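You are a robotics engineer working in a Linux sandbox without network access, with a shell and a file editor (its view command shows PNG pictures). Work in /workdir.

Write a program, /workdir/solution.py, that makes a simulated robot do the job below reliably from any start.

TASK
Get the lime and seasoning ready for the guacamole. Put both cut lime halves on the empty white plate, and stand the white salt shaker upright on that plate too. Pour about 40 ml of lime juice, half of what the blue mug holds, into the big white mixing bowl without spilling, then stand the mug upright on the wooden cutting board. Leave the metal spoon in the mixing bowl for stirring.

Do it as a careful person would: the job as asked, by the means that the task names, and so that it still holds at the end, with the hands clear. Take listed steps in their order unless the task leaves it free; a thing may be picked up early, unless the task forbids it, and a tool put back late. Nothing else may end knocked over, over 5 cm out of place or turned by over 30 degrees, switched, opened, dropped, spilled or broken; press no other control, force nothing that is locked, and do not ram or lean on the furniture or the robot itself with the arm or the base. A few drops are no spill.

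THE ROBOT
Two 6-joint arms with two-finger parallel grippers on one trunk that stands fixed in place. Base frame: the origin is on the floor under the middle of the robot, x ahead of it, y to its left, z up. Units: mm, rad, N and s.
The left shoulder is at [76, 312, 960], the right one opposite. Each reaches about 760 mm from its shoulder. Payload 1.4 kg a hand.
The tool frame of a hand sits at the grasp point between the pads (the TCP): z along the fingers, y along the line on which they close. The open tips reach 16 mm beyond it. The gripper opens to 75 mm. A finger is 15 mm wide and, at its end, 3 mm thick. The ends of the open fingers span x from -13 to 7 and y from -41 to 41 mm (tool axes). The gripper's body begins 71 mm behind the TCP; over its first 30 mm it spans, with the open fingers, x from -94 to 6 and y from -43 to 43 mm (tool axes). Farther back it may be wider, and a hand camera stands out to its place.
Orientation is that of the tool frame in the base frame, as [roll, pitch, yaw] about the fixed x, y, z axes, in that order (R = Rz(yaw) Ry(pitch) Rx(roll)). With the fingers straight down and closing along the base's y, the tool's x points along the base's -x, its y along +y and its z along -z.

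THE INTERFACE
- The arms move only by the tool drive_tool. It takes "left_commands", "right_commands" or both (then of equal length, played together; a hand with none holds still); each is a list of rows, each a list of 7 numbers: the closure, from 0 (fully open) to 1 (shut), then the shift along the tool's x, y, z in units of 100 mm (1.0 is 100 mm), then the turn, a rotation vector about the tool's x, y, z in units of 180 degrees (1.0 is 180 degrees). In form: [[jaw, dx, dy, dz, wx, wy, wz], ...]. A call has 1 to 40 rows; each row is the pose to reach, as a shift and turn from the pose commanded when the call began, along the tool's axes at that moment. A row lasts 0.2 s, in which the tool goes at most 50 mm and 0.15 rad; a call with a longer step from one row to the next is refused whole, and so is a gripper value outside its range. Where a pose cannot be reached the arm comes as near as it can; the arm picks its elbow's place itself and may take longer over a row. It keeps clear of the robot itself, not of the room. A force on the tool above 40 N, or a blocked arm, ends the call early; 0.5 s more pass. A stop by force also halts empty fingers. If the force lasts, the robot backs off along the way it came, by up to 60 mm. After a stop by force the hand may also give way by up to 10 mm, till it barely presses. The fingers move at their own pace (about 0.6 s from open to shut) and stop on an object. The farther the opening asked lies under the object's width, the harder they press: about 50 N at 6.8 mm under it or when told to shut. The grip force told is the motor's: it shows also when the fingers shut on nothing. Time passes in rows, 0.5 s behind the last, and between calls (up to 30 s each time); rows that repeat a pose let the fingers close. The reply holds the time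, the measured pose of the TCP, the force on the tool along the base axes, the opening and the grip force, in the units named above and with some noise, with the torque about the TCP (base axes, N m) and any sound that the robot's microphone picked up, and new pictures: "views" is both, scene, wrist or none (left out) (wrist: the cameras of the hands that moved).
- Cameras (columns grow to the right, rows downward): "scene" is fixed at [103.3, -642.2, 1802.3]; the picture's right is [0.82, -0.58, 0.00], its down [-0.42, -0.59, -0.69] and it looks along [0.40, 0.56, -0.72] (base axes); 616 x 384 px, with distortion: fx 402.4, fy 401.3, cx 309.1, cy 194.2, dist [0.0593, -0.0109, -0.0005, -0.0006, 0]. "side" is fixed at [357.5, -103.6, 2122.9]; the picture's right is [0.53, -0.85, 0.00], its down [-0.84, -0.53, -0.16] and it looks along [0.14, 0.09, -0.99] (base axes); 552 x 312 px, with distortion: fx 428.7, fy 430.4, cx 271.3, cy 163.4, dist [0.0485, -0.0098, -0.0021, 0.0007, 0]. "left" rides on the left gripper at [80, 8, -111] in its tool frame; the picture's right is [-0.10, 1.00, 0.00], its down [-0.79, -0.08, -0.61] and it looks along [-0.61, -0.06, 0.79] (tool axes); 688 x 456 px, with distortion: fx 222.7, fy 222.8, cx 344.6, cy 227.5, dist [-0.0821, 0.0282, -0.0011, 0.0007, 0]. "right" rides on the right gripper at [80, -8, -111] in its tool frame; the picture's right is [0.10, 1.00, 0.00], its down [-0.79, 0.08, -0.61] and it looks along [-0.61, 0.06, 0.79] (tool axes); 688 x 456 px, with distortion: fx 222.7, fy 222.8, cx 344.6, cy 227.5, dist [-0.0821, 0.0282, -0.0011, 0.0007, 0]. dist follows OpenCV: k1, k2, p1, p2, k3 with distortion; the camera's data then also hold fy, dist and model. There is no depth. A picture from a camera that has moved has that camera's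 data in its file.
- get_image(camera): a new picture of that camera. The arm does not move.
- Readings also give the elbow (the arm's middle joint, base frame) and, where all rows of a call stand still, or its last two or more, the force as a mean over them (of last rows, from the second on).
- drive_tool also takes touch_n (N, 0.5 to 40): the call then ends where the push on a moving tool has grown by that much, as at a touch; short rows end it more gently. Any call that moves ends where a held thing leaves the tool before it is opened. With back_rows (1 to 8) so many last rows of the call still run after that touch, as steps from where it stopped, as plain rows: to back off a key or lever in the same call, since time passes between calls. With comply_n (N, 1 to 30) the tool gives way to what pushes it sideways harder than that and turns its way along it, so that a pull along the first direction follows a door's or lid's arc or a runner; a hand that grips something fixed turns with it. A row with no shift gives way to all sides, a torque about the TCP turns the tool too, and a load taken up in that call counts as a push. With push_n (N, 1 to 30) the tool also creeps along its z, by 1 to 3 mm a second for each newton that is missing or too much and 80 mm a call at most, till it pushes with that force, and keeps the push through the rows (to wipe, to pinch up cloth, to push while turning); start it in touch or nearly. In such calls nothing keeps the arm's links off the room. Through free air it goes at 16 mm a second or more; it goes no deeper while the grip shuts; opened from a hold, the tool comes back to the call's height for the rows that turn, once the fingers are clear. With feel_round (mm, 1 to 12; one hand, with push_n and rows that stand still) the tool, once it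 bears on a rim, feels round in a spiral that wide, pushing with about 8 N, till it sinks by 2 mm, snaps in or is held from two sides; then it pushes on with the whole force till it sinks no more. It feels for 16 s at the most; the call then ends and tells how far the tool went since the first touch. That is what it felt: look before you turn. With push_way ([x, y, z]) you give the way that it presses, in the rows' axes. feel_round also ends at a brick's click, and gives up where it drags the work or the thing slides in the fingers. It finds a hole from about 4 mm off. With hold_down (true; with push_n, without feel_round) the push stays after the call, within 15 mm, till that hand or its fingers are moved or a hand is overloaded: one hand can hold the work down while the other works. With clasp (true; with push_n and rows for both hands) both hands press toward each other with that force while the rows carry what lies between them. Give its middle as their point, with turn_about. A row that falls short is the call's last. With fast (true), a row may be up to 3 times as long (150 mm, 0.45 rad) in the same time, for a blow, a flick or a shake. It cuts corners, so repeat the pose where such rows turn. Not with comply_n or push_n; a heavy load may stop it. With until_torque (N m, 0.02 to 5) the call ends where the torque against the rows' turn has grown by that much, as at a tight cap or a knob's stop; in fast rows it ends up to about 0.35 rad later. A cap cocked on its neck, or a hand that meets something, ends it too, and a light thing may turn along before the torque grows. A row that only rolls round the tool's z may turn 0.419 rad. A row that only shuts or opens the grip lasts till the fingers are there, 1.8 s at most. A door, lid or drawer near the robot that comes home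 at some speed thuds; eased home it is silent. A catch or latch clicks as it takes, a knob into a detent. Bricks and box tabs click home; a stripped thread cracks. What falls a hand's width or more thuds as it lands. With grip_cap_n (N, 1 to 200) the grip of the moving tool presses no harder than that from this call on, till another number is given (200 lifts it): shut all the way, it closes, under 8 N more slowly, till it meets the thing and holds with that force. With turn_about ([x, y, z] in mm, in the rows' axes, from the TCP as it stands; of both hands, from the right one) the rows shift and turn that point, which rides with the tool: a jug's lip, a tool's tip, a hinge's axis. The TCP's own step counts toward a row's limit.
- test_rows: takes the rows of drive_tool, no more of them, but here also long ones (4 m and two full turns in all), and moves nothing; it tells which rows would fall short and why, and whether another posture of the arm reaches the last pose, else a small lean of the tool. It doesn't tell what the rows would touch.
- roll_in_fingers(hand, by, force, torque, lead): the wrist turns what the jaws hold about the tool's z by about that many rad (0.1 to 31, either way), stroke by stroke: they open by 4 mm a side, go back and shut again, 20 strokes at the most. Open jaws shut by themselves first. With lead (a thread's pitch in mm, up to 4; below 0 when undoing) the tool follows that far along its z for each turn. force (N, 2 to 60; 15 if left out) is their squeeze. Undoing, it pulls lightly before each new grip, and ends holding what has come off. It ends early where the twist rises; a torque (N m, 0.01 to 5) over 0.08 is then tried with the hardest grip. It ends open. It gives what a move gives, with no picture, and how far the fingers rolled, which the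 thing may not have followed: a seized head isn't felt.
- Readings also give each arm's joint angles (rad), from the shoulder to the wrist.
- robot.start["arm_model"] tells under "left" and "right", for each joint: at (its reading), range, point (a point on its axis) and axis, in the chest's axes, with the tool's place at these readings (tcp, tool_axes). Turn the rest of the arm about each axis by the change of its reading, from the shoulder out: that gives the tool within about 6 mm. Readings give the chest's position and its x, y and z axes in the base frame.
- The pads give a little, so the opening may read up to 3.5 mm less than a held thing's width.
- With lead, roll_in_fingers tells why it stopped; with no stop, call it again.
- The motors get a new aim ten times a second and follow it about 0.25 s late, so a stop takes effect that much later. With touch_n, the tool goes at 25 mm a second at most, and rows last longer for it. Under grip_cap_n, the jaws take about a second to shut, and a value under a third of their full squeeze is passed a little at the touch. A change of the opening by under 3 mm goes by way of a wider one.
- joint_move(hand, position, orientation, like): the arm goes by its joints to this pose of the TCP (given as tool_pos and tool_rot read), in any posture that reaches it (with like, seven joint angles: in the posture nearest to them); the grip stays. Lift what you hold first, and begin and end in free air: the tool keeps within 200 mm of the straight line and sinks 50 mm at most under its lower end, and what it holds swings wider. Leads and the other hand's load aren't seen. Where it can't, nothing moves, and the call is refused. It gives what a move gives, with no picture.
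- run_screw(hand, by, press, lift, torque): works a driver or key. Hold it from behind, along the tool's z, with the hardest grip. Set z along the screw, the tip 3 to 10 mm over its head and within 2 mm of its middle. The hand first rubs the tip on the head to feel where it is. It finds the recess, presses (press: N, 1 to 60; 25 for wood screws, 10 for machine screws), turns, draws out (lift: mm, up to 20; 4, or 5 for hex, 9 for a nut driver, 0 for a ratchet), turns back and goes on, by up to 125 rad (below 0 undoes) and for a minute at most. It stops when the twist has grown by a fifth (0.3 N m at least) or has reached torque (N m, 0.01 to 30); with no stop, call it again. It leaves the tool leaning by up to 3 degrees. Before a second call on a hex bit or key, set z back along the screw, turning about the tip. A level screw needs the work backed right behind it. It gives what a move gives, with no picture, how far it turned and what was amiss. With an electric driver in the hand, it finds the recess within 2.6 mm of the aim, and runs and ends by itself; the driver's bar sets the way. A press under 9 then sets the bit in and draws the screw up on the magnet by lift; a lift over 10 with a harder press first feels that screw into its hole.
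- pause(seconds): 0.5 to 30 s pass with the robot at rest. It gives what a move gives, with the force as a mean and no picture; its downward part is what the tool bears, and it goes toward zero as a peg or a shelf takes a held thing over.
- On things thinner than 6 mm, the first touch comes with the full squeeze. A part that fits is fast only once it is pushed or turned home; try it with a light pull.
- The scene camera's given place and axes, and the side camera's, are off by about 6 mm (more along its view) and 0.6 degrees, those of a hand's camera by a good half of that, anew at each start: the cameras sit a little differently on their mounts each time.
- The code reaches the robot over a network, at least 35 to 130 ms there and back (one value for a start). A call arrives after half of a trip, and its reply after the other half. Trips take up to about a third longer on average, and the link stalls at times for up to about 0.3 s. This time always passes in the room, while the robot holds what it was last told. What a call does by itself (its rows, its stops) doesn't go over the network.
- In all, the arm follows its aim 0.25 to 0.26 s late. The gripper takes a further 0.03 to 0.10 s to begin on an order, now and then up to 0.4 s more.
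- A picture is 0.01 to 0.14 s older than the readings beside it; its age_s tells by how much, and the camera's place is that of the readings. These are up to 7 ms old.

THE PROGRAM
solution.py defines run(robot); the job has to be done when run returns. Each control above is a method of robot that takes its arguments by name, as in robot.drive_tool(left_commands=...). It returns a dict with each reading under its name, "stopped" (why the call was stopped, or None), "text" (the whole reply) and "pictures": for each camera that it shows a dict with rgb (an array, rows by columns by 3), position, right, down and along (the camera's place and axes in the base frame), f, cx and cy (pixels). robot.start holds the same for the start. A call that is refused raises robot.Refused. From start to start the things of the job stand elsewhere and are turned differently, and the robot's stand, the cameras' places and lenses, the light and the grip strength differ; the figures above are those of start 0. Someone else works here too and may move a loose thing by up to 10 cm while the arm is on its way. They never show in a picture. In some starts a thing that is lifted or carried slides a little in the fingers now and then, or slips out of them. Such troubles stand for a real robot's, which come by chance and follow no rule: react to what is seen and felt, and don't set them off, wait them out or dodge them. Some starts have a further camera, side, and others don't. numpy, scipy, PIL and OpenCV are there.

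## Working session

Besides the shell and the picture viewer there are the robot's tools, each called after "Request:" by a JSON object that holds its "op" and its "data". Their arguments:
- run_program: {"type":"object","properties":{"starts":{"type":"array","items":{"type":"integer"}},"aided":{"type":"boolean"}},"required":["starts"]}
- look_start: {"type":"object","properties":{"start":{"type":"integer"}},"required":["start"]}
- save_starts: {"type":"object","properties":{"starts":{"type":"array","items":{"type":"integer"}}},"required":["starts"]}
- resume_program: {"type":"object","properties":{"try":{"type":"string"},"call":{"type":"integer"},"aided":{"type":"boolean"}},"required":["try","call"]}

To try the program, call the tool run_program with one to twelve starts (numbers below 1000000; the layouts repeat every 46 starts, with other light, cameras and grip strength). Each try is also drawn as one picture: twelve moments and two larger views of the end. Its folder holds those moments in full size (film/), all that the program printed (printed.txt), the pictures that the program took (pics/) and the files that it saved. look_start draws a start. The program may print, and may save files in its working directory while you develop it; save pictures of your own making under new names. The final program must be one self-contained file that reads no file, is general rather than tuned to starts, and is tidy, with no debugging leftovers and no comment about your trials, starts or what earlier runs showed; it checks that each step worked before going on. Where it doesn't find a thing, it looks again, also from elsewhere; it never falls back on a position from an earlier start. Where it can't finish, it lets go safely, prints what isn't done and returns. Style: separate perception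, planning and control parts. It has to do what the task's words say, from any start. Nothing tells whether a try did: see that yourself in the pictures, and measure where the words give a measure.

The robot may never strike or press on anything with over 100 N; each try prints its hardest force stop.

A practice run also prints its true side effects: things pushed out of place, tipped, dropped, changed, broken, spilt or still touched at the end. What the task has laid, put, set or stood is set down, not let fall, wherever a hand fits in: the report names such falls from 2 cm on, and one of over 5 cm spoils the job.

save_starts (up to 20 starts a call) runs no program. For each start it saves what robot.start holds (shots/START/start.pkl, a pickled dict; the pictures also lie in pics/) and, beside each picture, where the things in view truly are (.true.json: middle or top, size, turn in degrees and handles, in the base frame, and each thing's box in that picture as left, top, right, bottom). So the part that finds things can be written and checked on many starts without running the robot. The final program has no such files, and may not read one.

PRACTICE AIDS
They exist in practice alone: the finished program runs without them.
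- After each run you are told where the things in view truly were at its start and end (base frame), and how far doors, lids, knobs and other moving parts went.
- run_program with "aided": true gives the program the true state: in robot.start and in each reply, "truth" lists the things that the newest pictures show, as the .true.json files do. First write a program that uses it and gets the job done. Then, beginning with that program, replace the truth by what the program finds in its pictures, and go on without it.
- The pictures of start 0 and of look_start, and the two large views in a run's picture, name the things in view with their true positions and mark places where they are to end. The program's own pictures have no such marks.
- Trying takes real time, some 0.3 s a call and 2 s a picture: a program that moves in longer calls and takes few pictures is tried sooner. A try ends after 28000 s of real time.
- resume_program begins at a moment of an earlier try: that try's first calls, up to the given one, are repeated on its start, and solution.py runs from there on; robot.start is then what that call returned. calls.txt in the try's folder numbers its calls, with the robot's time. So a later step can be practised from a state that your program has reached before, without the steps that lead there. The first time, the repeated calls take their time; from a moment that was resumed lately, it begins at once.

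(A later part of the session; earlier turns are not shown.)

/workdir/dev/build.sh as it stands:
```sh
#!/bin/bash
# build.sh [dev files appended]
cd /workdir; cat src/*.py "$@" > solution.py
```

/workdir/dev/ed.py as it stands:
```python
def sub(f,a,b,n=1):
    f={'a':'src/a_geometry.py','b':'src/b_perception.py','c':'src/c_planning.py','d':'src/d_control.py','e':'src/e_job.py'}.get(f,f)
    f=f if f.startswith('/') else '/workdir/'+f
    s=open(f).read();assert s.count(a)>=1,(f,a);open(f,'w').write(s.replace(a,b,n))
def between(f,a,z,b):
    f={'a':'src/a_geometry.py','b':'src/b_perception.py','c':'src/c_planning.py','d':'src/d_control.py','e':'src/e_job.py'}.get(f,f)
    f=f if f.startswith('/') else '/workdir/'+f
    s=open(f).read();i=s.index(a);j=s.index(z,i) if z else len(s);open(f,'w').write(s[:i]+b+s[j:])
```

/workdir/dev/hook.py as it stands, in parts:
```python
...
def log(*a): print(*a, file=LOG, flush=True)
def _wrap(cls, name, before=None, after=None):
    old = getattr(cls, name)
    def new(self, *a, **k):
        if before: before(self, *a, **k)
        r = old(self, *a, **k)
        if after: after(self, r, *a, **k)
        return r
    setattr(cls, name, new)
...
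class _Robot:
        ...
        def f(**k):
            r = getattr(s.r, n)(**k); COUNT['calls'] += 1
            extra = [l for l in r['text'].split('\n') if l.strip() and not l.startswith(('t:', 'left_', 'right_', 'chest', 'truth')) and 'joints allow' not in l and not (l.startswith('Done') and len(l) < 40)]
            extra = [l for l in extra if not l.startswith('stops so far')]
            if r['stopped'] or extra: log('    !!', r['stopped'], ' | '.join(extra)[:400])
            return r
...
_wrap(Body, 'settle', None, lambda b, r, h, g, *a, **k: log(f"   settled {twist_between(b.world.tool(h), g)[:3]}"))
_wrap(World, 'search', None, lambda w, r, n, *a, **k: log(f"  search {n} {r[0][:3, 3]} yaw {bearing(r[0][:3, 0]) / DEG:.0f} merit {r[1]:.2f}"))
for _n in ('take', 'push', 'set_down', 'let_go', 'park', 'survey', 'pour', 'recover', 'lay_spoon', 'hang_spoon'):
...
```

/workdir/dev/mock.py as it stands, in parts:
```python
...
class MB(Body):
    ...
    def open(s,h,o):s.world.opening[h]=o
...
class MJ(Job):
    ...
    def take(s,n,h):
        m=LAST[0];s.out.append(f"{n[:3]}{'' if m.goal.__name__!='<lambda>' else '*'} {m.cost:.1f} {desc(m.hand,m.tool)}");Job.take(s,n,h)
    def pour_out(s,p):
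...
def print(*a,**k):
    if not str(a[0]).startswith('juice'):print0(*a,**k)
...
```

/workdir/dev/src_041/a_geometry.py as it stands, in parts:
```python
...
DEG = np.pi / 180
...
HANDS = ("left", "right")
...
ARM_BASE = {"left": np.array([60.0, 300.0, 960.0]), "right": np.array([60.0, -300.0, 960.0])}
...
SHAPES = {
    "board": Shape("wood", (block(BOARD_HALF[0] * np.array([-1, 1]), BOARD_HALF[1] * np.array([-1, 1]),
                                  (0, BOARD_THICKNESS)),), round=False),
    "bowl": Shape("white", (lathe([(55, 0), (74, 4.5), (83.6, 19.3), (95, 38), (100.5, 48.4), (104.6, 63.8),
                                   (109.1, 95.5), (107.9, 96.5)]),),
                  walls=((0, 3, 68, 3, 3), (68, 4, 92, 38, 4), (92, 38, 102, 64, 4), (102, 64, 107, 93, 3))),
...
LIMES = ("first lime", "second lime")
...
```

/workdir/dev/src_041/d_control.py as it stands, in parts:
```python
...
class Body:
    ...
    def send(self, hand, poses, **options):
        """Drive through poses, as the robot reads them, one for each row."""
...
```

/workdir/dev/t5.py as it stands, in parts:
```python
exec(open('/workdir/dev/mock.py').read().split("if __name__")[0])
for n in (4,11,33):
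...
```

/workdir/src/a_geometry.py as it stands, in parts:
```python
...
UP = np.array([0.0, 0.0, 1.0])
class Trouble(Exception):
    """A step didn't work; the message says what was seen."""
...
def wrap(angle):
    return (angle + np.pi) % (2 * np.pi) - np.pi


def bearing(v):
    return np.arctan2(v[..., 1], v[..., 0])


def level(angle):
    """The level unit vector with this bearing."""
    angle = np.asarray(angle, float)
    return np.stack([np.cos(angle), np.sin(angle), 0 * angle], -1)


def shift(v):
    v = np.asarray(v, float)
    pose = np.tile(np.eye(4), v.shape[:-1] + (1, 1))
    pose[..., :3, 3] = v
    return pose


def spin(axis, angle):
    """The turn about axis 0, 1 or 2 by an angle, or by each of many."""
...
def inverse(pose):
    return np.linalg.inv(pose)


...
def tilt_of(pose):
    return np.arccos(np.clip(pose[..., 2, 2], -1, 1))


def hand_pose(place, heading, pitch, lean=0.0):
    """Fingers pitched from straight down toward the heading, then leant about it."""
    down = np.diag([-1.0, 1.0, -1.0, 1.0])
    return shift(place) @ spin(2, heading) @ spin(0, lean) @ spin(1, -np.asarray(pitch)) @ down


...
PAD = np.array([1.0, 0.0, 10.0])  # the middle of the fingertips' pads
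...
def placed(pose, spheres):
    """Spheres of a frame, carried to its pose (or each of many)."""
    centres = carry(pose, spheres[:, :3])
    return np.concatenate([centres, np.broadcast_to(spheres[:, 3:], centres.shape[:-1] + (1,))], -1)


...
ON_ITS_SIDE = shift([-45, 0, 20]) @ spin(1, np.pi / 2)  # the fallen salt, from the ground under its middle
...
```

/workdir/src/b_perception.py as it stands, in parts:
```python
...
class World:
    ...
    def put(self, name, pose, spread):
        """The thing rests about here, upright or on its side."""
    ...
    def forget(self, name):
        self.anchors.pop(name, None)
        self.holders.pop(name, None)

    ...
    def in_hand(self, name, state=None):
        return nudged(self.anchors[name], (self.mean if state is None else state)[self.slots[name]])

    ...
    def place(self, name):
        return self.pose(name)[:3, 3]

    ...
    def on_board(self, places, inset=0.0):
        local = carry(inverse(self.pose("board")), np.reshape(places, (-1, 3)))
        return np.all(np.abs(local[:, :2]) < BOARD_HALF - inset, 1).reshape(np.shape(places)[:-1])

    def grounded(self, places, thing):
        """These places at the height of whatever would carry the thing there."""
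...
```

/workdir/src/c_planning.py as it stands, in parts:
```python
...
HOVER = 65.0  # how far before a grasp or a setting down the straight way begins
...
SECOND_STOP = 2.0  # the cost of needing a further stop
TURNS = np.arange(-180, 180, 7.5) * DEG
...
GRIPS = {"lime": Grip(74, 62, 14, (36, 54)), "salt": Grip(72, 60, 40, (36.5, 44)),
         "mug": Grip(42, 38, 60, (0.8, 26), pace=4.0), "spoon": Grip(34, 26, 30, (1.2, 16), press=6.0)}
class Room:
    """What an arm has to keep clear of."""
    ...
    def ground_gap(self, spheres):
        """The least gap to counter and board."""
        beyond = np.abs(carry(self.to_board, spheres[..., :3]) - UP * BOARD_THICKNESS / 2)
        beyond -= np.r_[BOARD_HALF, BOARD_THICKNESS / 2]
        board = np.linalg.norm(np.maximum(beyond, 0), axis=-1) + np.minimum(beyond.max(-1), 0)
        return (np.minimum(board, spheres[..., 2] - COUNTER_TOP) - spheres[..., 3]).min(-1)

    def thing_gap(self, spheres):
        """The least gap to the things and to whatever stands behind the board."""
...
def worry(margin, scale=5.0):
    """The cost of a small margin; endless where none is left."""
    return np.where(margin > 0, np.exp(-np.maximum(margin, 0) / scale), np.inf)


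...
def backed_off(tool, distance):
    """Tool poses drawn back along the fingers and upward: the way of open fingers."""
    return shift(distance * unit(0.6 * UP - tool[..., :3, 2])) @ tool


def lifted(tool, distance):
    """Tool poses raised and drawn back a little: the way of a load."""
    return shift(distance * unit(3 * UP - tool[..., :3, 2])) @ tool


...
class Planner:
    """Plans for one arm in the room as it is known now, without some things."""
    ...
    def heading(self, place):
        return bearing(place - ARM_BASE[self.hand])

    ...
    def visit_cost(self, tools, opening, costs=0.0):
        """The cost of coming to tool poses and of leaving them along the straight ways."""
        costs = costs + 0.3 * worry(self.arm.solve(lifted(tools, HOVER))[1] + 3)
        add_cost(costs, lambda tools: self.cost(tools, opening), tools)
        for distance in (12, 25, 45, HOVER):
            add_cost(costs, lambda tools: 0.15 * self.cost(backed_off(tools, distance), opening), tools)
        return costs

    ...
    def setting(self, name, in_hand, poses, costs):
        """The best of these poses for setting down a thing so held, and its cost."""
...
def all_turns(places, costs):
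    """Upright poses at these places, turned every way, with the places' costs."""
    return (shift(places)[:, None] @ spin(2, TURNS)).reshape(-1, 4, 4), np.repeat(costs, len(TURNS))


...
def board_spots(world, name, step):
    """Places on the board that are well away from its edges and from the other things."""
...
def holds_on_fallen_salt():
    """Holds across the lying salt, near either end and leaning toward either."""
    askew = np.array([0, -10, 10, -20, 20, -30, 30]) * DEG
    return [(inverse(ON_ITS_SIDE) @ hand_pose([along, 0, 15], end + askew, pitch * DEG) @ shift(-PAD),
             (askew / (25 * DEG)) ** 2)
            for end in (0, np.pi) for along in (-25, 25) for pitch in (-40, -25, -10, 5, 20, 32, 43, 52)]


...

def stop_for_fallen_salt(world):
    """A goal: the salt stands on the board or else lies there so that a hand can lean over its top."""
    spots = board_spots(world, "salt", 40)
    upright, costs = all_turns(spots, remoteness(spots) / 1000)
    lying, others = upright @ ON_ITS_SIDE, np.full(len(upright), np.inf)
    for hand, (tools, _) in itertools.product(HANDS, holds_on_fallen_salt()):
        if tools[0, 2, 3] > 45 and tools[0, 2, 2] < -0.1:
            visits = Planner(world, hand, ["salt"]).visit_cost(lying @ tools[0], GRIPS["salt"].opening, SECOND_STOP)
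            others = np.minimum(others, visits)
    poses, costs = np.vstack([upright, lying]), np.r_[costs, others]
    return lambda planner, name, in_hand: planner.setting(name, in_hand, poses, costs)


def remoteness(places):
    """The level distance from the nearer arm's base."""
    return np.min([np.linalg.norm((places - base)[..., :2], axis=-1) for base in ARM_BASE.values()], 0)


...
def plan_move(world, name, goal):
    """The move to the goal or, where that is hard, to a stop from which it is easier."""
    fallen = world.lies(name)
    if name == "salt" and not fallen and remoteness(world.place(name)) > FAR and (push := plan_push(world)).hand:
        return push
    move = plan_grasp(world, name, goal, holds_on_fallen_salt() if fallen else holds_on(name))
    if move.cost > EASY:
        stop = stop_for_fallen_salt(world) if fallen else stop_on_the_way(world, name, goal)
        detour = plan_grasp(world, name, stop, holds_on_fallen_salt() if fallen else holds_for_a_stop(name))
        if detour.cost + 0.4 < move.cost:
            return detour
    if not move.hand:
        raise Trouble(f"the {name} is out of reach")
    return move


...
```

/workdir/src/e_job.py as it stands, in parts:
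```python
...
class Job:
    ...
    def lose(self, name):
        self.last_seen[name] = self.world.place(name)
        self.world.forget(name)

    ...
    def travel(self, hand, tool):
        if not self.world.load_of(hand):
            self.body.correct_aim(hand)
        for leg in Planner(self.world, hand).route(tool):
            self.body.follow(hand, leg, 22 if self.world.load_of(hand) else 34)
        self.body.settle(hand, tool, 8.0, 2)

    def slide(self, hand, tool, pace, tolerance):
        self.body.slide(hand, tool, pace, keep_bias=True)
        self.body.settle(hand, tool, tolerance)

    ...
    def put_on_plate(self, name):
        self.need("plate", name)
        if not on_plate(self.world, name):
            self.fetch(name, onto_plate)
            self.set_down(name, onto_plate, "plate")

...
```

```bash
cd /workdir; export OMP_NUM_THREADS=1 OPENBLAS_NUM_THREADS=1; cat > dev/t12.py <<'E'
__name__='x'
exec(open('/workdir/dev/mock.py').read())
rng=np.random.default_rng(int(sys.argv[1]))
for k in range(int(sys.argv[2])):
    n=int(rng.integers(46)); j=MJ(n); w=j.world; t0=time.process_time()
    for kk,o in zip(LIMES,([43,0,6],[-20,38,6])): w.put(kk,shift(w.place('plate')+o),1.)
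    a,b=w.place('salt'),w.place('plate'); w.forget('salt')
    while True:
        c=a+(b-a)*rng.uniform(0,.6)+np.r_[rng.normal(size=2)*50,0]; yaw=rng.uniform(-np.pi,np.pi)
        ends=c+np.outer([-45,0,45],level(yaw)); g=w.grounded(ends,'salt')
        p=shift(g[1])@spin(2,yaw)@ON_ITS_SIDE
        room=Room(w,'left')
        if np.ptp(g[:,2])<1 and room.thing_gap(placed(p,SHAPES['salt'].spheres))>0 and room.ground_gap(placed(p,SHAPES['salt'].spheres))>-1 and np.linalg.norm((c-b)[:2])>110: break
    w.put('salt',p,1.)
    h=min(HANDS,key=lambda h:np.linalg.norm(c-ARM_BASE[h]))
    try: j.put_on_plate('salt')
    except Trouble as e: j.out.append('!!'+str(e)+' @'+'/'.join(f.name for f in traceback.extract_tb(e.__traceback__)[2:]))
    print(n,f'r{remoteness(c):.0f} z{g[1,2]:.0f} yaw{wrap(yaw-bearing(c-ARM_BASE[h]))/DEG:.0f} {time.process_time()-t0:.0f}s',' | '.join(j.out),flush=True)
E
timeout 560 python dev/t12.py 0 30 2>&1 | cut -c1-190
```

```text
39 r580 z935 yaw176 1s sal 0.7 r p43 h-4 > r p47 h117
29 r612 z935 yaw28 2s !!the salt is out of reach @fetch/plan_move/plan_move
35 r703 z915 yaw-81 1s !!the salt is out of reach @fetch/plan_move/plan_move
17 r644 z935 yaw137 6s sal* 1.9 r p52 h-25 > r p38 h-118 | sal 0.2 r p58 h2 > r p58 h0
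12 r689 z935 yaw-64 1s !!the salt is out of reach @fetch/plan_move/plan_move
10 r701 z935 yaw-108 1s !!the salt is out of reach @fetch/plan_move/plan_move
35 r600 z935 yaw45 1s !!the salt is out of reach @fetch/plan_move/plan_move
2 r684 z935 yaw147 1s !!the salt is out of reach @fetch/plan_move/plan_move
2 r709 z935 yaw-32 1s !!the salt is out of reach @fetch/plan_move/plan_move
16 r641 z935 yaw3 1s !!the salt is out of reach @fetch/plan_move/plan_move
10 r727 z935 yaw108 2s !!the salt is out of reach @fetch/plan_move/plan_move
36 r577 z935 yaw171 9s sal* 0.8 l p43 h-9 > l p47 h-117 | sal 0.3 l p58 h25 > l p58 h6
44 r678 z915 yaw-167 1s !!the salt is out of reach @fetch/plan_move/plan_move
12 r707 z935 yaw149 1s !!the salt is out of reach @fetch/plan_move/plan_move
12 r661 z915 yaw-88 1s !!the salt is out of reach @fetch/plan_move/plan_move
3 r635 z915 yaw135 1s !!the salt is out of reach @fetch/plan_move/plan_move
18 r571 z935 yaw26 5s sal* 2.8 l p43 h15 > l p43 h-68 | sal 1.6 r p40 h-119 > r p50 h1
2 r662 z935 yaw-118 1s !!the salt is out of reach @fetch/plan_move/plan_move
30 r675 z935 yaw-6 1s !!the salt is out of reach @fetch/plan_move/plan_move
26 r447 z915 yaw82 4s sal 2.1 l p25 h108 > l p65 h9
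16 r675 z915 yaw109 1s !!the salt is out of reach @fetch/plan_move/plan_move
14 r557 z935 yaw90 1s !!the salt is out of reach @fetch/plan_move/plan_move
5 r645 z935 yaw68 1s !!the salt is out of reach @fetch/plan_move/plan_move
22 r659 z935 yaw32 6s sal* 4.3 l p52 h24 > l p52 h-69 | sal 1.8 r p52 h37 > r p38 h-123
11 r670 z935 yaw-117 1s !!the salt is out of reach @fetch/plan_move/plan_move
37 r692 z935 yaw118 1s !!the salt is out of reach @fetch/plan_move/plan_move
8 r583 z935 yaw-180 9s sal* 0.9 r p43 h0 > r p47 h-117 | sal 0.2 r p50 h2 > r p50 h4
36 r619 z935 yaw-19 4s sal* 2.7 l p43 h-20 > l p43 h-66 | sal 0.8 r p43 h38 > r p47 h-119
28 r636 z935 yaw-177 8s sal* 1.1 r p43 h3 > r p47 h-117 | sal 0.2 r p50 h2 > r p50 h3
45 r682 z915 yaw-140 1s !!the salt is out of reach @fetch/plan_move/plan_move
```

```bash
cd /workdir/dev && python - <<'E'
from ed import *
between('c','def holds_on_fallen_salt():','def plan_grasp','''def holds_on_fallen_salt():
    """Holds across the lying salt, near either end and leaning toward either."""
    askew = np.array([0, -10, 10, -20, 20, -30, 30, -40, 40]) * DEG
    return [(inverse(ON_ITS_SIDE) @ hand_pose([along, 0, 15 + max(pitch - 48, 0) * 0.6], end + askew, pitch * DEG)
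             @ shift(-PAD), (askew / (25 * DEG)) ** 2)
            for end in (0, np.pi) for along in (-30, 30) for pitch in (-40, -25, -10, 5, 20, 32, 42, 48, 53, 57)]


''')
E
cd /workdir; export OMP_NUM_THREADS=1 OPENBLAS_NUM_THREADS=1; sed -i 's|^    try: j.put_on_plate|    j.out.append("grasp %.1f"%plan_grasp(w,"salt",lambda *a:(0,0),holds_on_fallen_salt()).cost)\n    try: j.put_on_plate|' dev/t12.py; timeout 560 python dev/t12.py 0 30 2>&1 | sed 's/ @fetch.*//' | cut -c1-190
```

```text
39 r580 z935 yaw176 1s grasp 0.0 | sal 0.8 r p42 h-4 > r p48 h117
29 r612 z935 yaw28 3s grasp 0.1 | !!the salt is out of reach
35 r703 z915 yaw-81 2s grasp inf | !!the salt is out of reach
17 r644 z935 yaw137 9s grasp 0.7 | sal* 1.7 r p53 h-36 > r p37 h122 | sal 0.2 r p50 h2 > r p50 h7
12 r689 z935 yaw-64 2s grasp inf | !!the salt is out of reach
10 r701 z935 yaw-108 2s grasp inf | !!the salt is out of reach
35 r600 z935 yaw45 3s grasp 0.3 | !!the salt is out of reach
2 r684 z935 yaw147 2s grasp inf | !!the salt is out of reach
2 r709 z935 yaw-32 2s grasp inf | !!the salt is out of reach
16 r641 z935 yaw3 3s grasp 0.1 | !!the salt is out of reach
10 r727 z935 yaw108 2s grasp inf | !!the salt is out of reach
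36 r577 z935 yaw171 11s grasp 0.0 | sal* 0.7 l p48 h-8 > l p42 h114 | sal 0.4 l p50 h-50 > l p50 h7
44 r678 z915 yaw-167 2s grasp inf | !!the salt is out of reach
12 r707 z935 yaw149 8s grasp 2.8 | sal* 3.9 r p57 h-2 > r p33 h121 | sal 0.2 r p50 h2 > r p50 h10
12 r661 z915 yaw-88 2s grasp inf | !!the salt is out of reach
3 r635 z915 yaw135 2s grasp inf | !!the salt is out of reach
18 r571 z935 yaw26 10s grasp 0.1 | sal* 2.5 l p48 h25 > l p48 h-68 | sal 1.5 r p40 h-119 > r p50 h1
2 r662 z935 yaw-118 7s grasp 3.2 | sal* 4.3 r p57 h25 > r p33 h121 | sal 0.2 r p58 h2 > r p58 h7
30 r675 z935 yaw-6 2s grasp 0.2 | !!the salt is out of reach
26 r447 z915 yaw82 14s grasp 0.2 | sal* 2.6 l p42 h-65 > l p48 h-110 | sal 0.2 l p50 h2 > l p50 h9
16 r675 z915 yaw109 2s grasp inf | !!the salt is out of reach
14 r557 z935 yaw90 3s grasp 2.7 | sal 4.2 r p57 h-58 > r p33 h-122
5 r645 z935 yaw68 2s grasp 3.2 | !!the salt is out of reach
22 r659 z935 yaw32 7s grasp 0.4 | sal* 4.3 l p53 h24 > l p53 h-69 | sal 1.6 r p53 h37 > r p37 h-122
11 r670 z935 yaw-117 8s grasp 3.2 | sal* 5.2 r p57 h26 > r p57 h0 | sal* 0.9 r p48 h0 > r p42 h-115 | sal 0.2 r p58 h-3 > r p58 h-11
37 r692 z935 yaw118 2s grasp inf | !!the salt is out of reach
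8 r583 z935 yaw-180 1s grasp 0.0 | sal 1.1 r p32 h0 > r p58 h-115
36 r619 z935 yaw-19 4s grasp 0.1 | sal* 2.6 l p48 h-20 > l p48 h-67 | sal 0.8 r p42 h39 > r p48 h-119
28 r636 z935 yaw-177 6s grasp 0.1 | sal* 1.0 r p48 h4 > r p42 h-118 | sal 0.2 r p50 h2 > r p50 h3
45 r682 z915 yaw-140 6s grasp 1.8 | sal* 3.0 r p57 h32 > r p33 h123 | sal 0.2 r p50 h4 > r p50 h7
```

```bash
cd /workdir/dev && python - <<'E'
from ed import *
between('c','def stop_for_fallen_salt(world):','def remoteness','''def stop_for_fallen_salt(planner, name, in_hand):
    """The salt stands on the board near the robot or else lies there, with its top as far toward the arm as may be."""
    spots = board_spots(planner.world, name, 30)
    poses, costs = all_turns(spots, np.maximum(remoteness(spots) - 420, 0) / 150)
    others = costs + SECOND_STOP + 1 + np.cos(bearing(poses[:, :3, 0]) - planner.heading(poses[:, :3, 3]))
    return planner.setting(name, in_hand, np.vstack([poses, poses @ ON_ITS_SIDE]), np.r_[costs, others])


''')
sub('c','stop = stop_for_fallen_salt(world) if','stop = stop_for_fallen_salt if')
sub('dev/mock.py',"m.goal.__name__!='<lambda>'","m.goal.__name__[:4] in ('onto','over','into')")
E
cd /workdir; export OMP_NUM_THREADS=1 OPENBLAS_NUM_THREADS=1; timeout 575 python dev/t12.py 0 30 2>&1 | sed 's/ @fetch.*//' | grep -v "grasp inf" | cut -c1-190
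```

```text
39 r580 z935 yaw176 2s grasp 0.0 | sal 0.8 r p42 h-4 > r p48 h117
29 r612 z935 yaw28 32s grasp 0.1 | sal* 3.9 r p48 h30 > r p48 h-65 | sal* 3.9 r p42 h-58 > r p42 h64 | sal* 4.0 r p42 h64 > r p42 h64 | sal* 4.0 r p42 h64 > r p42 h64 | sal* 4.0 r p42 h64 > 
17 r644 z935 yaw137 8s grasp 0.7 | sal* 1.3 r p53 h-36 > r p37 h-120 | sal 0.2 r p58 h-1 > r p58 h0
35 r600 z935 yaw45 32s grasp 0.3 | sal* 4.4 l p48 h37 > l p48 h64 | sal* 4.2 l p42 h57 > l p42 h-65 | sal* 4.2 l p42 h-65 > l p42 h-65 | sal* 4.2 l p42 h-65 > l p42 h-65 | sal* 4.2 l p42 h-6
16 r641 z935 yaw3 27s grasp 0.1 | sal* 3.9 r p48 h4 > r p48 h-65 | sal* 3.9 r p42 h-58 > r p42 h64 | sal* 4.0 r p42 h64 > r p42 h64 | sal* 4.0 r p42 h64 > r p42 h64 | sal* 4.0 r p42 h64 > r 
36 r577 z935 yaw171 8s grasp 0.0 | sal* 0.4 l p42 h-9 > l p48 h-118 | sal 0.2 l p58 h1 > l p58 h-9
12 r707 z935 yaw149 5s grasp 2.8 | sal* 3.5 r p57 h-2 > r p33 h-120 | sal 0.2 r p58 h-1 > r p58 h2
18 r571 z935 yaw26 38s grasp 0.1 | sal* 3.7 l p48 h25 > l p48 h64 | sal* 3.8 l p42 h64 > l p42 h64 | sal* 3.8 l p42 h64 > l p42 h64 | sal* 3.8 l p42 h64 > l p42 h64 | sal* 3.8 l p42 h64 > l 
2 r662 z935 yaw-118 7s grasp 3.2 | sal* 3.9 r p57 h25 > r p33 h-120 | sal 0.2 r p58 h-1 > r p58 h-0
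30 r675 z935 yaw-6 36s grasp 0.2 | sal* 4.1 r p53 h-6 > r p53 h-65 | sal* 3.9 r p42 h-58 > r p42 h64 | sal* 4.0 r p42 h64 > r p42 h64 | sal* 4.0 r p42 h64 > r p42 h64 | sal* 4.0 r p42 h64 > 
26 r447 z915 yaw82 14s grasp 0.2 | sal* 2.2 l p42 h-65 > l p48 h-113 | sal 0.2 l p50 h-1 > l p50 h9
14 r557 z935 yaw90 8s grasp 2.7 | sal* 3.6 r p57 h-58 > r p33 h-112 | sal 0.2 r p58 h-1 > r p58 h-2
5 r645 z935 yaw68 31s grasp 3.2 | sal* 7.1 r p57 h31 > r p57 h-65 | sal* 3.9 r p42 h-58 > r p42 h64 | sal* 4.0 r p42 h64 > r p42 h64 | sal* 4.0 r p42 h64 > r p42 h64 | sal* 4.0 r p42 h64 > r
22 r659 z935 yaw32 43s grasp 0.4 | sal* 4.2 l p53 h24 > l p53 h64 | sal* 3.7 l p42 h57 > l p42 h68 | sal* 3.8 l p42 h68 > l p42 h68 | sal* 3.8 l p42 h68 > l p42 h68 | sal* 3.8 l p42 h68 > l 
11 r670 z935 yaw-117 6s grasp 3.2 | sal* 5.1 r p57 h26 > r p33 h-125 | sal 0.2 r p58 h2 > r p58 h4
8 r583 z935 yaw-180 2s grasp 0.0 | sal 1.1 r p32 h0 > r p58 h-115
36 r619 z935 yaw-19 45s grasp 0.1 | sal* 3.8 l p48 h-20 > l p48 h68 | sal* 3.7 l p42 h60 > l p42 h67 | sal* 3.8 l p42 h67 > l p42 h67 | sal* 3.8 l p42 h67 > l p42 h67 | sal* 3.8 l p42 h67 > 
28 r636 z935 yaw-177 9s grasp 0.1 | sal* 0.6 r p48 h4 > r p42 h119 | sal 0.2 r p50 h-1 > r p50 h-12
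45 r682 z915 yaw-140 8s grasp 1.8 | sal* 2.6 r p57 h32 > r p33 h120 | sal 0.2 r p58 h1 > r p58 h7
```

```bash
cd /workdir/dev && python - <<'E'
from ed import *
between('c','def stop_for_fallen_salt(','def remoteness','''def stop_for_fallen_salt(world):
    """A goal: the salt stands on the board or else lies there, if it can, so that a hand may lean over its top."""
    spots = board_spots(world, "salt", 35)
    upright, costs = all_turns(spots, remoteness(spots) / 1000)
    lying, others = upright @ ON_ITS_SIDE, 2 * SECOND_STOP + 5 * costs
    for hand, (tools, _) in itertools.product(HANDS, holds_on_fallen_salt()):
        if tools[0, 2, 3] > 45 and tools[0, 2, 2] < -0.1:
            visits = Planner(world, hand, ["salt"]).visit_cost(lying @ tools[0], GRIPS["salt"].opening, SECOND_STOP)
            others = np.minimum(others, visits)
    poses, costs = np.vstack([upright, lying]), np.r_[costs, others]
    return lambda planner, name, in_hand: planner.setting(name, in_hand, poses, costs)


''')
sub('c','stop = stop_for_fallen_salt if','stop = stop_for_fallen_salt(world) if')
E
cd /workdir; export OMP_NUM_THREADS=1 OPENBLAS_NUM_THREADS=1; timeout 575 python dev/t12.py 0 30 2>&1 | sed 's/ @fetch.*//' | grep -v "grasp inf" | cut -c1-190
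```

```text
39 r580 z935 yaw176 2s grasp 0.0 | sal 0.8 r p42 h-4 > r p48 h117
29 r612 z935 yaw28 37s grasp 0.1 | sal* 6.4 r p48 h30 > r p48 h-2 | sal* 6.3 r p42 h-2 > r p42 h-2 | sal* 6.3 r p42 h-2 > r p42 h-2 | sal* 6.3 r p42 h-2 > r p42 h-2 | sal* 6.3 r p42 h-2 > r 
17 r644 z935 yaw137 7s grasp 0.7 | sal* 1.7 r p53 h-36 > r p37 h-121 | sal 0.2 r p58 h-2 > r p58 h0
35 r600 z935 yaw45 24s grasp 0.3 | sal* 6.7 l p48 h37 > l p48 h-27 | sal* 6.4 l p32 h-27 > l p32 h-27 | sal* 6.4 l p32 h-27 > l p32 h-27 | sal* 6.4 l p32 h-27 > l p32 h-27 | sal* 6.4 l p32 h
16 r641 z935 yaw3 28s grasp 0.1 | sal* 6.3 r p48 h4 > r p48 h-2 | sal* 6.3 r p42 h-2 > r p42 h-2 | sal* 6.3 r p42 h-2 > r p42 h-2 | sal* 6.3 r p42 h-2 > r p42 h-2 | sal* 6.3 r p42 h-2 > r p4
36 r577 z935 yaw171 11s grasp 0.0 | sal* 0.8 l p42 h-9 > l p48 h-119 | sal 0.2 l p58 h0 > l p58 h-9
12 r707 z935 yaw149 6s grasp 2.8 | sal* 3.9 r p57 h-2 > r p33 h-121 | sal 0.2 r p50 h-2 > r p50 h2
18 r571 z935 yaw26 12s grasp 0.1 | sal* 2.7 l p48 h25 > l p48 h-65 | sal* 2.3 r p53 h38 > r p53 h1 | sal 0.8 l p25 h-119 > l p65 h5
2 r662 z935 yaw-118 9s grasp 3.2 | sal* 4.3 r p57 h25 > r p33 h-121 | sal 0.2 r p58 h-2 > r p58 h-0
30 r675 z935 yaw-6 31s grasp 0.2 | sal* 6.5 r p53 h-6 > r p53 h-2 | sal* 6.3 r p42 h-2 > r p42 h-2 | sal* 6.3 r p42 h-2 > r p42 h-2 | sal* 6.3 r p42 h-2 > r p42 h-2 | sal* 6.3 r p42 h-2 > r 
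26 r447 z915 yaw82 13s grasp 0.2 | sal* 2.7 l p42 h-65 > l p48 h-115 | sal 0.2 l p50 h-3 > l p50 h9
14 r557 z935 yaw90 4s grasp 2.7 | sal 4.2 r p57 h-58 > r p33 h-122
5 r645 z935 yaw68 32s grasp 3.2 | sal* 9.4 r p57 h31 > r p57 h-2 | sal* 6.3 r p42 h-2 > r p42 h-2 | sal* 6.3 r p42 h-2 > r p42 h-2 | sal* 6.3 r p42 h-2 > r p42 h-2 | sal* 6.3 r p42 h-2 > r p
22 r659 z935 yaw32 21s grasp 0.4 | sal* 6.5 l p53 h24 > l p53 h0 | sal* 2.5 l p32 h0 > l p32 h-56 | sal 1.6 r p53 h39 > r p37 h-122
11 r670 z935 yaw-117 12s grasp 3.2 | sal* 5.2 r p57 h26 > r p57 h-1 | sal* 1.0 r p48 h-1 > r p42 h-119 | sal 0.2 r p58 h1 > r p58 h-3
8 r583 z935 yaw-180 2s grasp 0.0 | sal 1.1 r p32 h0 > r p58 h-115
36 r619 z935 yaw-19 9s grasp 0.1 | sal* 2.8 l p48 h-20 > l p48 h-70 | sal 0.8 r p42 h36 > r p48 h-119
28 r636 z935 yaw-177 10s grasp 0.1 | sal* 0.9 r p48 h4 > r p42 h118 | sal 0.2 r p50 h-2 > r p50 h-12
45 r682 z915 yaw-140 8s grasp 1.8 | sal* 3.0 r p57 h32 > r p33 h122 | sal 0.2 r p50 h3 > r p50 h7
```

```bash
cd /workdir/dev && python - <<'E'
from ed import *
between('c','def stop_for_fallen_salt(','def remoteness','''def stop_for_fallen_salt(world):
    """A goal: the salt stands on the board or else lies there, if it can, so that a hand may lean over its top."""
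    spots = board_spots(world, "salt", 35)
    upright, costs = all_turns(spots, remoteness(spots) / 1000)
    lying, others = upright @ ON_ITS_SIDE, 2 * SECOND_STOP + 5 * costs + upright[:, 0, 0]
    for planner in (Planner(world, hand, ["salt"]) for hand in HANDS):
        for tools, extras in holds_on_fallen_salt():
            if tools[0, 2, 3] > 45 and tools[0, 2, 2] < -0.1:
                for tool, extra in zip(tools[1::3], SECOND_STOP + extras[1::3]):
                    others = np.minimum(others, planner.visit_cost(lying @ tool, GRIPS["salt"].opening, extra))
    poses, costs = np.vstack([upright, lying]), np.r_[costs, others]
    return lambda planner, name, in_hand: planner.setting(name, in_hand, poses, costs)


''')
sub('c','''    askew = np.array([0, -10, 10, -20, 20, -30, 30, -40, 40]) * DEG
    return [(inverse(ON''','''    askew = np.arange(-40, 41, 10) * DEG
    return [(inverse(ON''')
sub('c','tools[0, 2, 3] > 45 and tools[0, 2, 2] < -0.1','tools[4, 2, 3] > 45 and tools[4, 2, 2] < -0.1')
E
cd /workdir; export OMP_NUM_THREADS=1 OPENBLAS_NUM_THREADS=1; timeout 575 python dev/t12.py 0 30 2>&1 | sed 's/ @fetch.*//' | grep -v "grasp inf" | cut -c1-190
```

```text
39 r580 z935 yaw176 2s grasp 0.0 | sal 0.8 r p42 h-4 > r p48 h117
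29 r612 z935 yaw28 26s grasp 0.1 | sal* 4.6 r p53 h27 > r p53 h23 | sal* 2.0 l p57 h-68 > l p33 h-117 | sal 0.2 r p58 h-1 > r p58 h-6
17 r644 z935 yaw137 12s grasp 0.7 | sal* 1.7 r p53 h-36 > r p37 h-121 | sal 0.2 r p58 h-2 > r p58 h0
35 r600 z935 yaw45 16s grasp 0.3 | sal* 5.2 l p48 h37 > l p48 h-35 | sal 3.1 r p53 h48 > r p37 h-118
16 r641 z935 yaw3 32s grasp 0.1 | sal* 6.8 r p48 h4 > r p48 h65 | sal* 6.1 r p40 h-122 > r p40 h-110 | sal* 3.5 l p53 h-13 > l p37 h119 | sal 0.4 r p65 h-44 > r p65 h11
36 r577 z935 yaw171 17s grasp 0.0 | sal* 0.8 l p42 h-9 > l p48 h-119 | sal 0.2 l p58 h0 > l p58 h-9
12 r707 z935 yaw149 11s grasp 2.8 | sal* 3.9 r p57 h-2 > r p33 h-121 | sal 0.2 r p50 h-2 > r p50 h2
18 r571 z935 yaw26 24s grasp 0.1 | sal* 2.7 l p48 h25 > l p48 h-65 | sal* 2.3 r p53 h38 > r p53 h1 | sal 0.8 l p25 h-119 > l p65 h5
2 r662 z935 yaw-118 13s grasp 3.2 | sal* 4.3 r p57 h25 > r p33 h-121 | sal 0.2 r p58 h-2 > r p58 h-0
30 r675 z935 yaw-6 37s grasp 0.2 | sal* 7.0 r p53 h-6 > r p53 h61 | sal* 4.3 r p48 h55 > r p48 h66 | sal* 4.0 l p53 h-22 > l p53 h1 | sal 0.5 r p40 h113 > r p50 h-5
26 r447 z915 yaw82 17s grasp 0.2 | sal* 2.7 l p42 h-65 > l p48 h-115 | sal 0.2 l p50 h-3 > l p50 h9
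14 r557 z935 yaw90 6s grasp 2.7 | sal 4.2 r p57 h-58 > r p33 h-122
5 r645 z935 yaw68 19s grasp 3.2 | sal* 10.0 r p57 h31 > r p57 h66 | sal* 6.9 r p42 h59 > r p42 h62 | sal* 4.2 l p57 h-20 > l p33 h-118 | sal 0.2 r p65 h1 > r p65 h-10
22 r659 z935 yaw32 12s grasp 0.4 | sal* 4.2 l p53 h24 > l p53 h-39 | sal 2.2 r p40 h-123 > r p50 h4
11 r670 z935 yaw-117 9s grasp 3.2 | sal* 5.2 r p57 h26 > r p57 h-1 | sal* 1.0 r p48 h-1 > r p42 h-119 | sal 0.2 r p58 h1 > r p58 h-3
8 r583 z935 yaw-180 1s grasp 0.0 | sal 1.1 r p32 h0 > r p58 h-115
36 r619 z935 yaw-19 7s grasp 0.1 | sal* 2.8 l p48 h-20 > l p48 h-70 | sal 0.8 r p42 h36 > r p48 h-119
28 r636 z935 yaw-177 7s grasp 0.1 | sal* 0.9 r p48 h4 > r p42 h118 | sal 0.2 r p50 h-2 > r p50 h-12
45 r682 z915 yaw-140 7s grasp 1.8 | sal* 3.0 r p57 h32 > r p33 h122 | sal 0.2 r p50 h3 > r p50 h7
```

```bash
cd /workdir; cat > dev/topple.py <<'E'

_old_set_down = Job.set_down
STATE = dict(done=False)
def _set_down(j, name, goal, *support):
    if name != 'salt' or STATE['done']:
        return _old_set_down(j, name, goal, *support)
    STATE['done'] = True
    w = j.world; hand = w.holders[name]
    rng = np.random.default_rng(int(abs(w.scene_eye[0]) * 10))
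    spots = board_spots(w, name, 30); spots = spots[w.on_board(spots, 60)]
    best = (np.inf, None)
    for k in range(12):
        way = rng.uniform(-np.pi, np.pi); r = rng.uniform(540, 650)
        poses = (shift(spots + 22 * UP)[:, None] @ spin(2, way) @ spin(1, 40 * DEG) @ spin(2, TURNS)).reshape(-1, 4, 4)
        costs = np.repeat(np.abs(remoteness(spots + 45 * level(way)) - r) / 30, len(TURNS))
        costs += np.repeat(worry(Room(w, hand).thing_gap(np.c_[spots + 60 * level(way) + 20 * UP, np.full(len(spots), 45.0)][:, None]), 10), len(TURNS))
        pose, cost = Planner(w, hand).setting(name, w.in_hand(name), poses, costs)
        if cost < best[0]: best = (cost, pose)
        if cost < 2.5: break
    pose = best[1]; log('TOPPLE', pose[:3, 3], bearing(pose[:3, 2]) / DEG, best[0])
    tool = pose @ inverse(w.in_hand(name))
    j.travel(hand, lifted(tool, 50)); j.slide(hand, tool, 10, 3.0)
    j.body.closure[hand] = 0.0; j.body.send(hand, np.array([j.body.aim[hand]] * 3)) if False else None
    j.lose(name); j.body.weight[hand] = 0.0; j.body.open(hand, 75)
    j.body.slide(hand, backed_off(w.tool(hand), HOVER), 14)
    raise Trouble('toppled on purpose')
Job.set_down = _set_down
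_old_steps = Job.steps
Job.steps = lambda j: _old_steps(j)[2:3]
_wrap(World, 'blueness_of_foot', None, lambda w, r, v: log(f'   BLUE {r:.3f} {v.name} votes {w.end_votes:.3f}'))
E
python - <<'E'
import sys; sys.path.insert(0,'dev')
from ed import *
sub('dev/hook.py',"""{r[0][:3, 3]} yaw {bearing(r[0][:3, 0]) / DEG:.0f} merit""","""{r[0][:3, 3]} yaw {bearing(r[0][:3, 0]) / DEG:.0f} {'lying %.0f' % (bearing(r[0][:3, 2]) / DEG) if tilt_of(r[0]) > 1 else ''} merit""")
E
dev/build.sh dev/hook.py dev/topple.py; python -c "import solution"; rm -f log.txt joints.pkl
```

```text
(no output)
```

Request:
{"op": "run_program", "data": {"starts": [14,22,36,8]}}

```text
start 14: the program ran to its end; ended at 215 s after 95 calls; force stops 0; side effects: none; picture: runs/042_start14/film.png
truly, at the start (base frame, mm): lime half middle [618.0, -184.0, 948.0], turned -180.0 degrees; side plate top [576.0, -464.0, 921.0], turned -170.0 degrees; lime half middle [554.0, -178.0, 948.0], turned -140.0 degrees; salt shaker middle [640.0, -274.0, 980.0], turned -79.0 degrees; mug middle [521.0, -3.0, 982.0], turned 81.0 degrees; mixing bowl middle [710.0, -10.0, 983.0], turned 180.0 degrees; cutting board top [624.0, -40.0, 935.0], turned 180.0 degrees; spoon middle [661.0, 194.0, 944.0], turned -173.0 degrees; red onion middle [430.0, 600.0, 948.0], turned 180.0 degrees; side plate middle [576.0, -464.0, 925.0], turned -170.0 degrees; dishwasher start button middle [412.0, 10.0, 825.0], slid to -0.0 (shut 0.0, open 2.0); cilantro bunch middle [429.0, 747.0, 953.0], turned 180.0 degrees; dishwasher power button middle [412.0, 70.0, 825.0], slid to -0.0 (shut 0.0, open 2.0); dishwasher door middle [443.0, -178.0, 524.0], turned to -0.0 degrees (shut 0.0, open 88.0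); cutlery drawer middle [517.0, 565.0, 752.0], slid to 0.0 (shut 0.0, open 360.0); cutting board middle [624.0, -40.0, 925.0], turned -179.0 degrees
truly, at the end (base frame, mm): lime half middle [618.0, -184.0, 948.0], turned -180.0 degrees; side plate top [576.0, -464.0, 921.0], turned -171.0 degrees; lime half middle [554.0, -178.0, 948.0], turned -140.0 degrees; salt shaker middle [552.0, -486.0, 967.0], turned 35.0 degrees; mug middle [521.0, -3.0, 982.0], turned 81.0 degrees; mixing bowl middle [710.0, -10.0, 983.0], turned 180.0 degrees; cutting board top [624.0, -40.0, 935.0], turned -180.0 degrees; spoon middle [661.0, 194.0, 944.0], turned -173.0 degrees; red onion middle [430.0, 600.0, 948.0], turned 180.0 degrees; side plate middle [576.0, -464.0, 925.0], turned -171.0 degrees
truly, parts that move: dishwasher start button slides from 0 (shut) to 2 (open) mm: -0 at the start, -0 to -0 on the way, -0 at the end; dishwasher power button slides from 0 (shut) to 2 (open) mm: -0 at the start, -0 to -0 on the way, -0 at the end; dishwasher door turns from 0 (shut) to 88 (open) degrees: -0 at the start, -0 to -0 on the way, -0 at the end; cutlery drawer slides from 0 (shut) to 360 (open) mm: 0 at the start, 0 to 0 on the way, 0 at the end; kettle switch turns from 0 (shut) to 14 (open) degrees: 0 at the start, 0 to 0 on the way, 0 at the end
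Trouble: toppled on purpose
Trouble: the salt isn't where it was left
Trouble: the salt is out of reach
Trouble: the salt is out of reach
Trouble: the salt is out of reach
Trouble: the salt is out of reach
Not done: the salt on the plate

start 22: the program ran to its end; ended at 96 s after 42 calls; force stops 0; side effects: salt shaker tipped; picture: runs/042_start22/film.png
truly, at the start (base frame, mm): lime half middle [568.0, 166.0, 948.0], turned -180.0 degrees; side plate top [606.0, -105.0, 921.0], turned 100.0 degrees; lime half middle [504.0, 172.0, 948.0], turned -140.0 degrees; salt shaker middle [655.0, 88.0, 980.0], turned -12.0 degrees; mug middle [445.0, 322.0, 982.0], turned 131.0 degrees; mixing bowl middle [660.0, 340.0, 983.0], turned 180.0 degrees; cutting board top [574.0, 310.0, 935.0], turned 180.0 degrees; spoon middle [610.0, 505.0, 944.0], turned -5.0 degrees; dishwasher power button middle [362.0, 420.0, 825.0], slid to -0.0 (shut 0.0, open 2.0); dishwasher start button middle [362.0, 360.0, 825.0], slid to -0.0 (shut 0.0, open 2.0); side plate middle [606.0, -105.0, 925.0], turned 100.0 degrees; cutting board middle [574.0, 310.0, 925.0], turned -179.0 degrees; food tub middle [672.0, -455.0, 835.0], turned -170.0 degrees; red plate middle [670.0, -455.0, 771.0], turned -180.0 degrees; dish towel middle [352.0, -551.0, 555.0]
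truly, at the end (base frame, mm): lime half middle [568.0, 166.0, 948.0], turned -180.0 degrees; side plate top [606.0, -105.0, 921.0], turned 100.0 degrees; lime half middle [504.0, 172.0, 948.0], turned -140.0 degrees; salt shaker middle [818.0, 142.0, 935.0], turned 163.0 degrees; mug middle [445.0, 322.0, 982.0], turned 131.0 degrees; mixing bowl middle [660.0, 340.0, 983.0], turned 180.0 degrees; cutting board top [573.0, 310.0, 935.0], turned 180.0 degrees; spoon middle [610.0, 505.0, 944.0], turned -5.0 degrees; dishwasher start button middle [362.0, 360.0, 825.0], slid to -0.0 (shut 0.0, open 2.0); dishwasher power button middle [362.0, 420.0, 825.0], slid to -0.0 (shut 0.0, open 2.0); cutting board middle [573.0, 311.0, 925.0], turned -179.0 degrees
truly, parts that move: dishwasher power button slides from 0 (shut) to 2 (open) mm: -0 at the start, -0 to -0 on the way, -0 at the end; dishwasher start button slides from 0 (shut) to 2 (open) mm: -0 at the start, -0 to -0 on the way, -0 at the end
Trouble: toppled on purpose
Trouble: the salt is out of reach
Trouble: the salt is out of reach
Trouble: the salt is out of reach
Trouble: the salt is out of reach
Trouble: the salt is out of reach
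Not done: the salt on the plate

start 36: the program ran to its end; ended at 109 s after 48 calls; force stops 0; side effects: salt shaker tipped; picture: runs/042_start36/film.png
truly, at the start (base frame, mm): lime half middle [568.0, 166.0, 948.0], turned -180.0 degrees; side plate top [514.0, -100.0, 921.0], turned 90.0 degrees; lime half middle [504.0, 172.0, 948.0], turned -140.0 degrees; salt shaker middle [741.0, 163.0, 980.0], turned -99.0 degrees; mug middle [437.0, 405.0, 982.0], turned -161.0 degrees; mixing bowl middle [660.0, 340.0, 983.0], turned 180.0 degrees; cutting board top [574.0, 310.0, 935.0], turned 180.0 degrees; spoon middle [611.0, 520.0, 944.0], turned -4.0 degrees; dishwasher power button middle [362.0, 420.0, 825.0], slid to -0.0 (shut 0.0, open 2.0); dishwasher start button middle [362.0, 360.0, 825.0], slid to -0.0 (shut 0.0, open 2.0); side plate middle [514.0, -100.0, 925.0], turned 90.0 degrees; cutting board middle [574.0, 310.0, 925.0], turned -179.0 degrees; food tub middle [672.0, -455.0, 835.0], turned -170.0 degrees; red plate middle [670.0, -455.0, 771.0], turned -180.0 degrees; dish towel middle [352.0, -551.0, 555.0]
truly, at the end (base frame, mm): lime half middle [568.0, 166.0, 948.0], turned -180.0 degrees; side plate top [514.0, -100.0, 921.0], turned 90.0 degrees; lime half middle [504.0, 172.0, 948.0], turned -140.0 degrees; salt shaker middle [669.0, 119.0, 955.0], turned -178.0 degrees; mug middle [437.0, 405.0, 982.0], turned -161.0 degrees; mixing bowl middle [660.0, 340.0, 983.0], turned 180.0 degrees; cutting board top [573.0, 310.0, 935.0], turned -180.0 degrees; spoon middle [611.0, 520.0, 944.0], turned -4.0 degrees; dishwasher start button middle [362.0, 360.0, 825.0], slid to -0.0 (shut 0.0, open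 2.0); dishwasher power button middle [362.0, 420.0, 825.0], slid to -0.0 (shut 0.0, open 2.0); cutting board middle [573.0, 311.0, 925.0], turned -179.0 degrees; side plate middle [514.0, -100.0, 925.0], turned 90.0 degrees
truly, parts that move: dishwasher power button slides from 0 (shut) to 2 (open) mm: -0 at the start, -0 to -0 on the way, -0 at the end; dishwasher start button slides from 0 (shut) to 2 (open) mm: -0 at the start, -0 to -0 on the way, -0 at the end
Trouble: toppled on purpose
Trouble: the salt is out of reach
Trouble: the salt is out of reach
Trouble: the salt is out of reach
Trouble: the salt is out of reach
Trouble: the salt is out of reach
Not done: the salt on the plate

start 8: the program ran to its end; ended at 145 s after 68 calls; force stops 0; side effects: none; picture: runs/042_start8/film.png
truly, at the start (base frame, mm): lime half middle [618.0, -184.0, 948.0], turned -180.0 degrees; side plate top [585.0, -456.0, 921.0], turned -70.0 degrees; lime half middle [554.0, -178.0, 948.0], turned -140.0 degrees; salt shaker middle [783.0, -206.0, 980.0], turned 88.0 degrees; mug middle [489.0, -24.0, 982.0], turned 178.0 degrees; mixing bowl middle [710.0, -10.0, 983.0], turned 180.0 degrees; cutting board top [624.0, -40.0, 935.0], turned 180.0 degrees; spoon middle [589.0, 175.0, 944.0], turned 157.0 degrees; red onion middle [430.0, 600.0, 948.0], turned 180.0 degrees; side plate middle [585.0, -456.0, 925.0], turned -70.0 degrees; dishwasher start button middle [412.0, 10.0, 825.0], slid to -0.0 (shut 0.0, open 2.0); cilantro bunch middle [429.0, 747.0, 953.0], turned 180.0 degrees; dishwasher power button middle [412.0, 70.0, 825.0], slid to -0.0 (shut 0.0, open 2.0); dishwasher door middle [443.0, -178.0, 524.0], turned to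 -0.0 degrees (shut 0.0, open 88.0); cutting board middle [624.0, -40.0, 925.0], turned -179.0 degrees; cutlery drawer middle [517.0, 565.0, 752.0], slid to 0.0 (shut 0.0, open 360.0)
truly, at the end (base frame, mm): lime half middle [618.0, -184.0, 948.0], turned -180.0 degrees; side plate top [585.0, -456.0, 921.0], turned -70.0 degrees; lime half middle [554.0, -178.0, 948.0], turned -140.0 degrees; salt shaker middle [585.0, -456.0, 967.0], turned 105.0 degrees; mug middle [489.0, -24.0, 982.0], turned 178.0 degrees; mixing bowl middle [710.0, -10.0, 983.0], turned 180.0 degrees; cutting board top [624.0, -40.0, 935.0], turned 180.0 degrees; spoon middle [589.0, 175.0, 944.0], turned 157.0 degrees; red onion middle [430.0, 600.0, 948.0], turned 180.0 degrees; side plate middle [585.0, -456.0, 925.0], turned -70.0 degrees
truly, parts that move: dishwasher start button slides from 0 (shut) to 2 (open) mm: -0 at the start, -0 to -0 on the way, -0 at the end; dishwasher power button slides from 0 (shut) to 2 (open) mm: -0 at the start, -0 to -0 on the way, -0 at the end; dishwasher door turns from 0 (shut) to 88 (open) degrees: -0 at the start, -0 to -0 on the way, -0 at the end; cutlery drawer slides from 0 (shut) to 360 (open) mm: 0 at the start, 0 to 0 on the way, 0 at the end; kettle switch turns from 0 (shut) to 14 (open) degrees: 0 at the start, 0 to 0 on the way, 0 at the end; kettle lid turns from 0 (shut) to 82 (open) degrees: -0 at the start, -0 to -0 on the way, -0 at the end
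Trouble: toppled on purpose
All is done.
```

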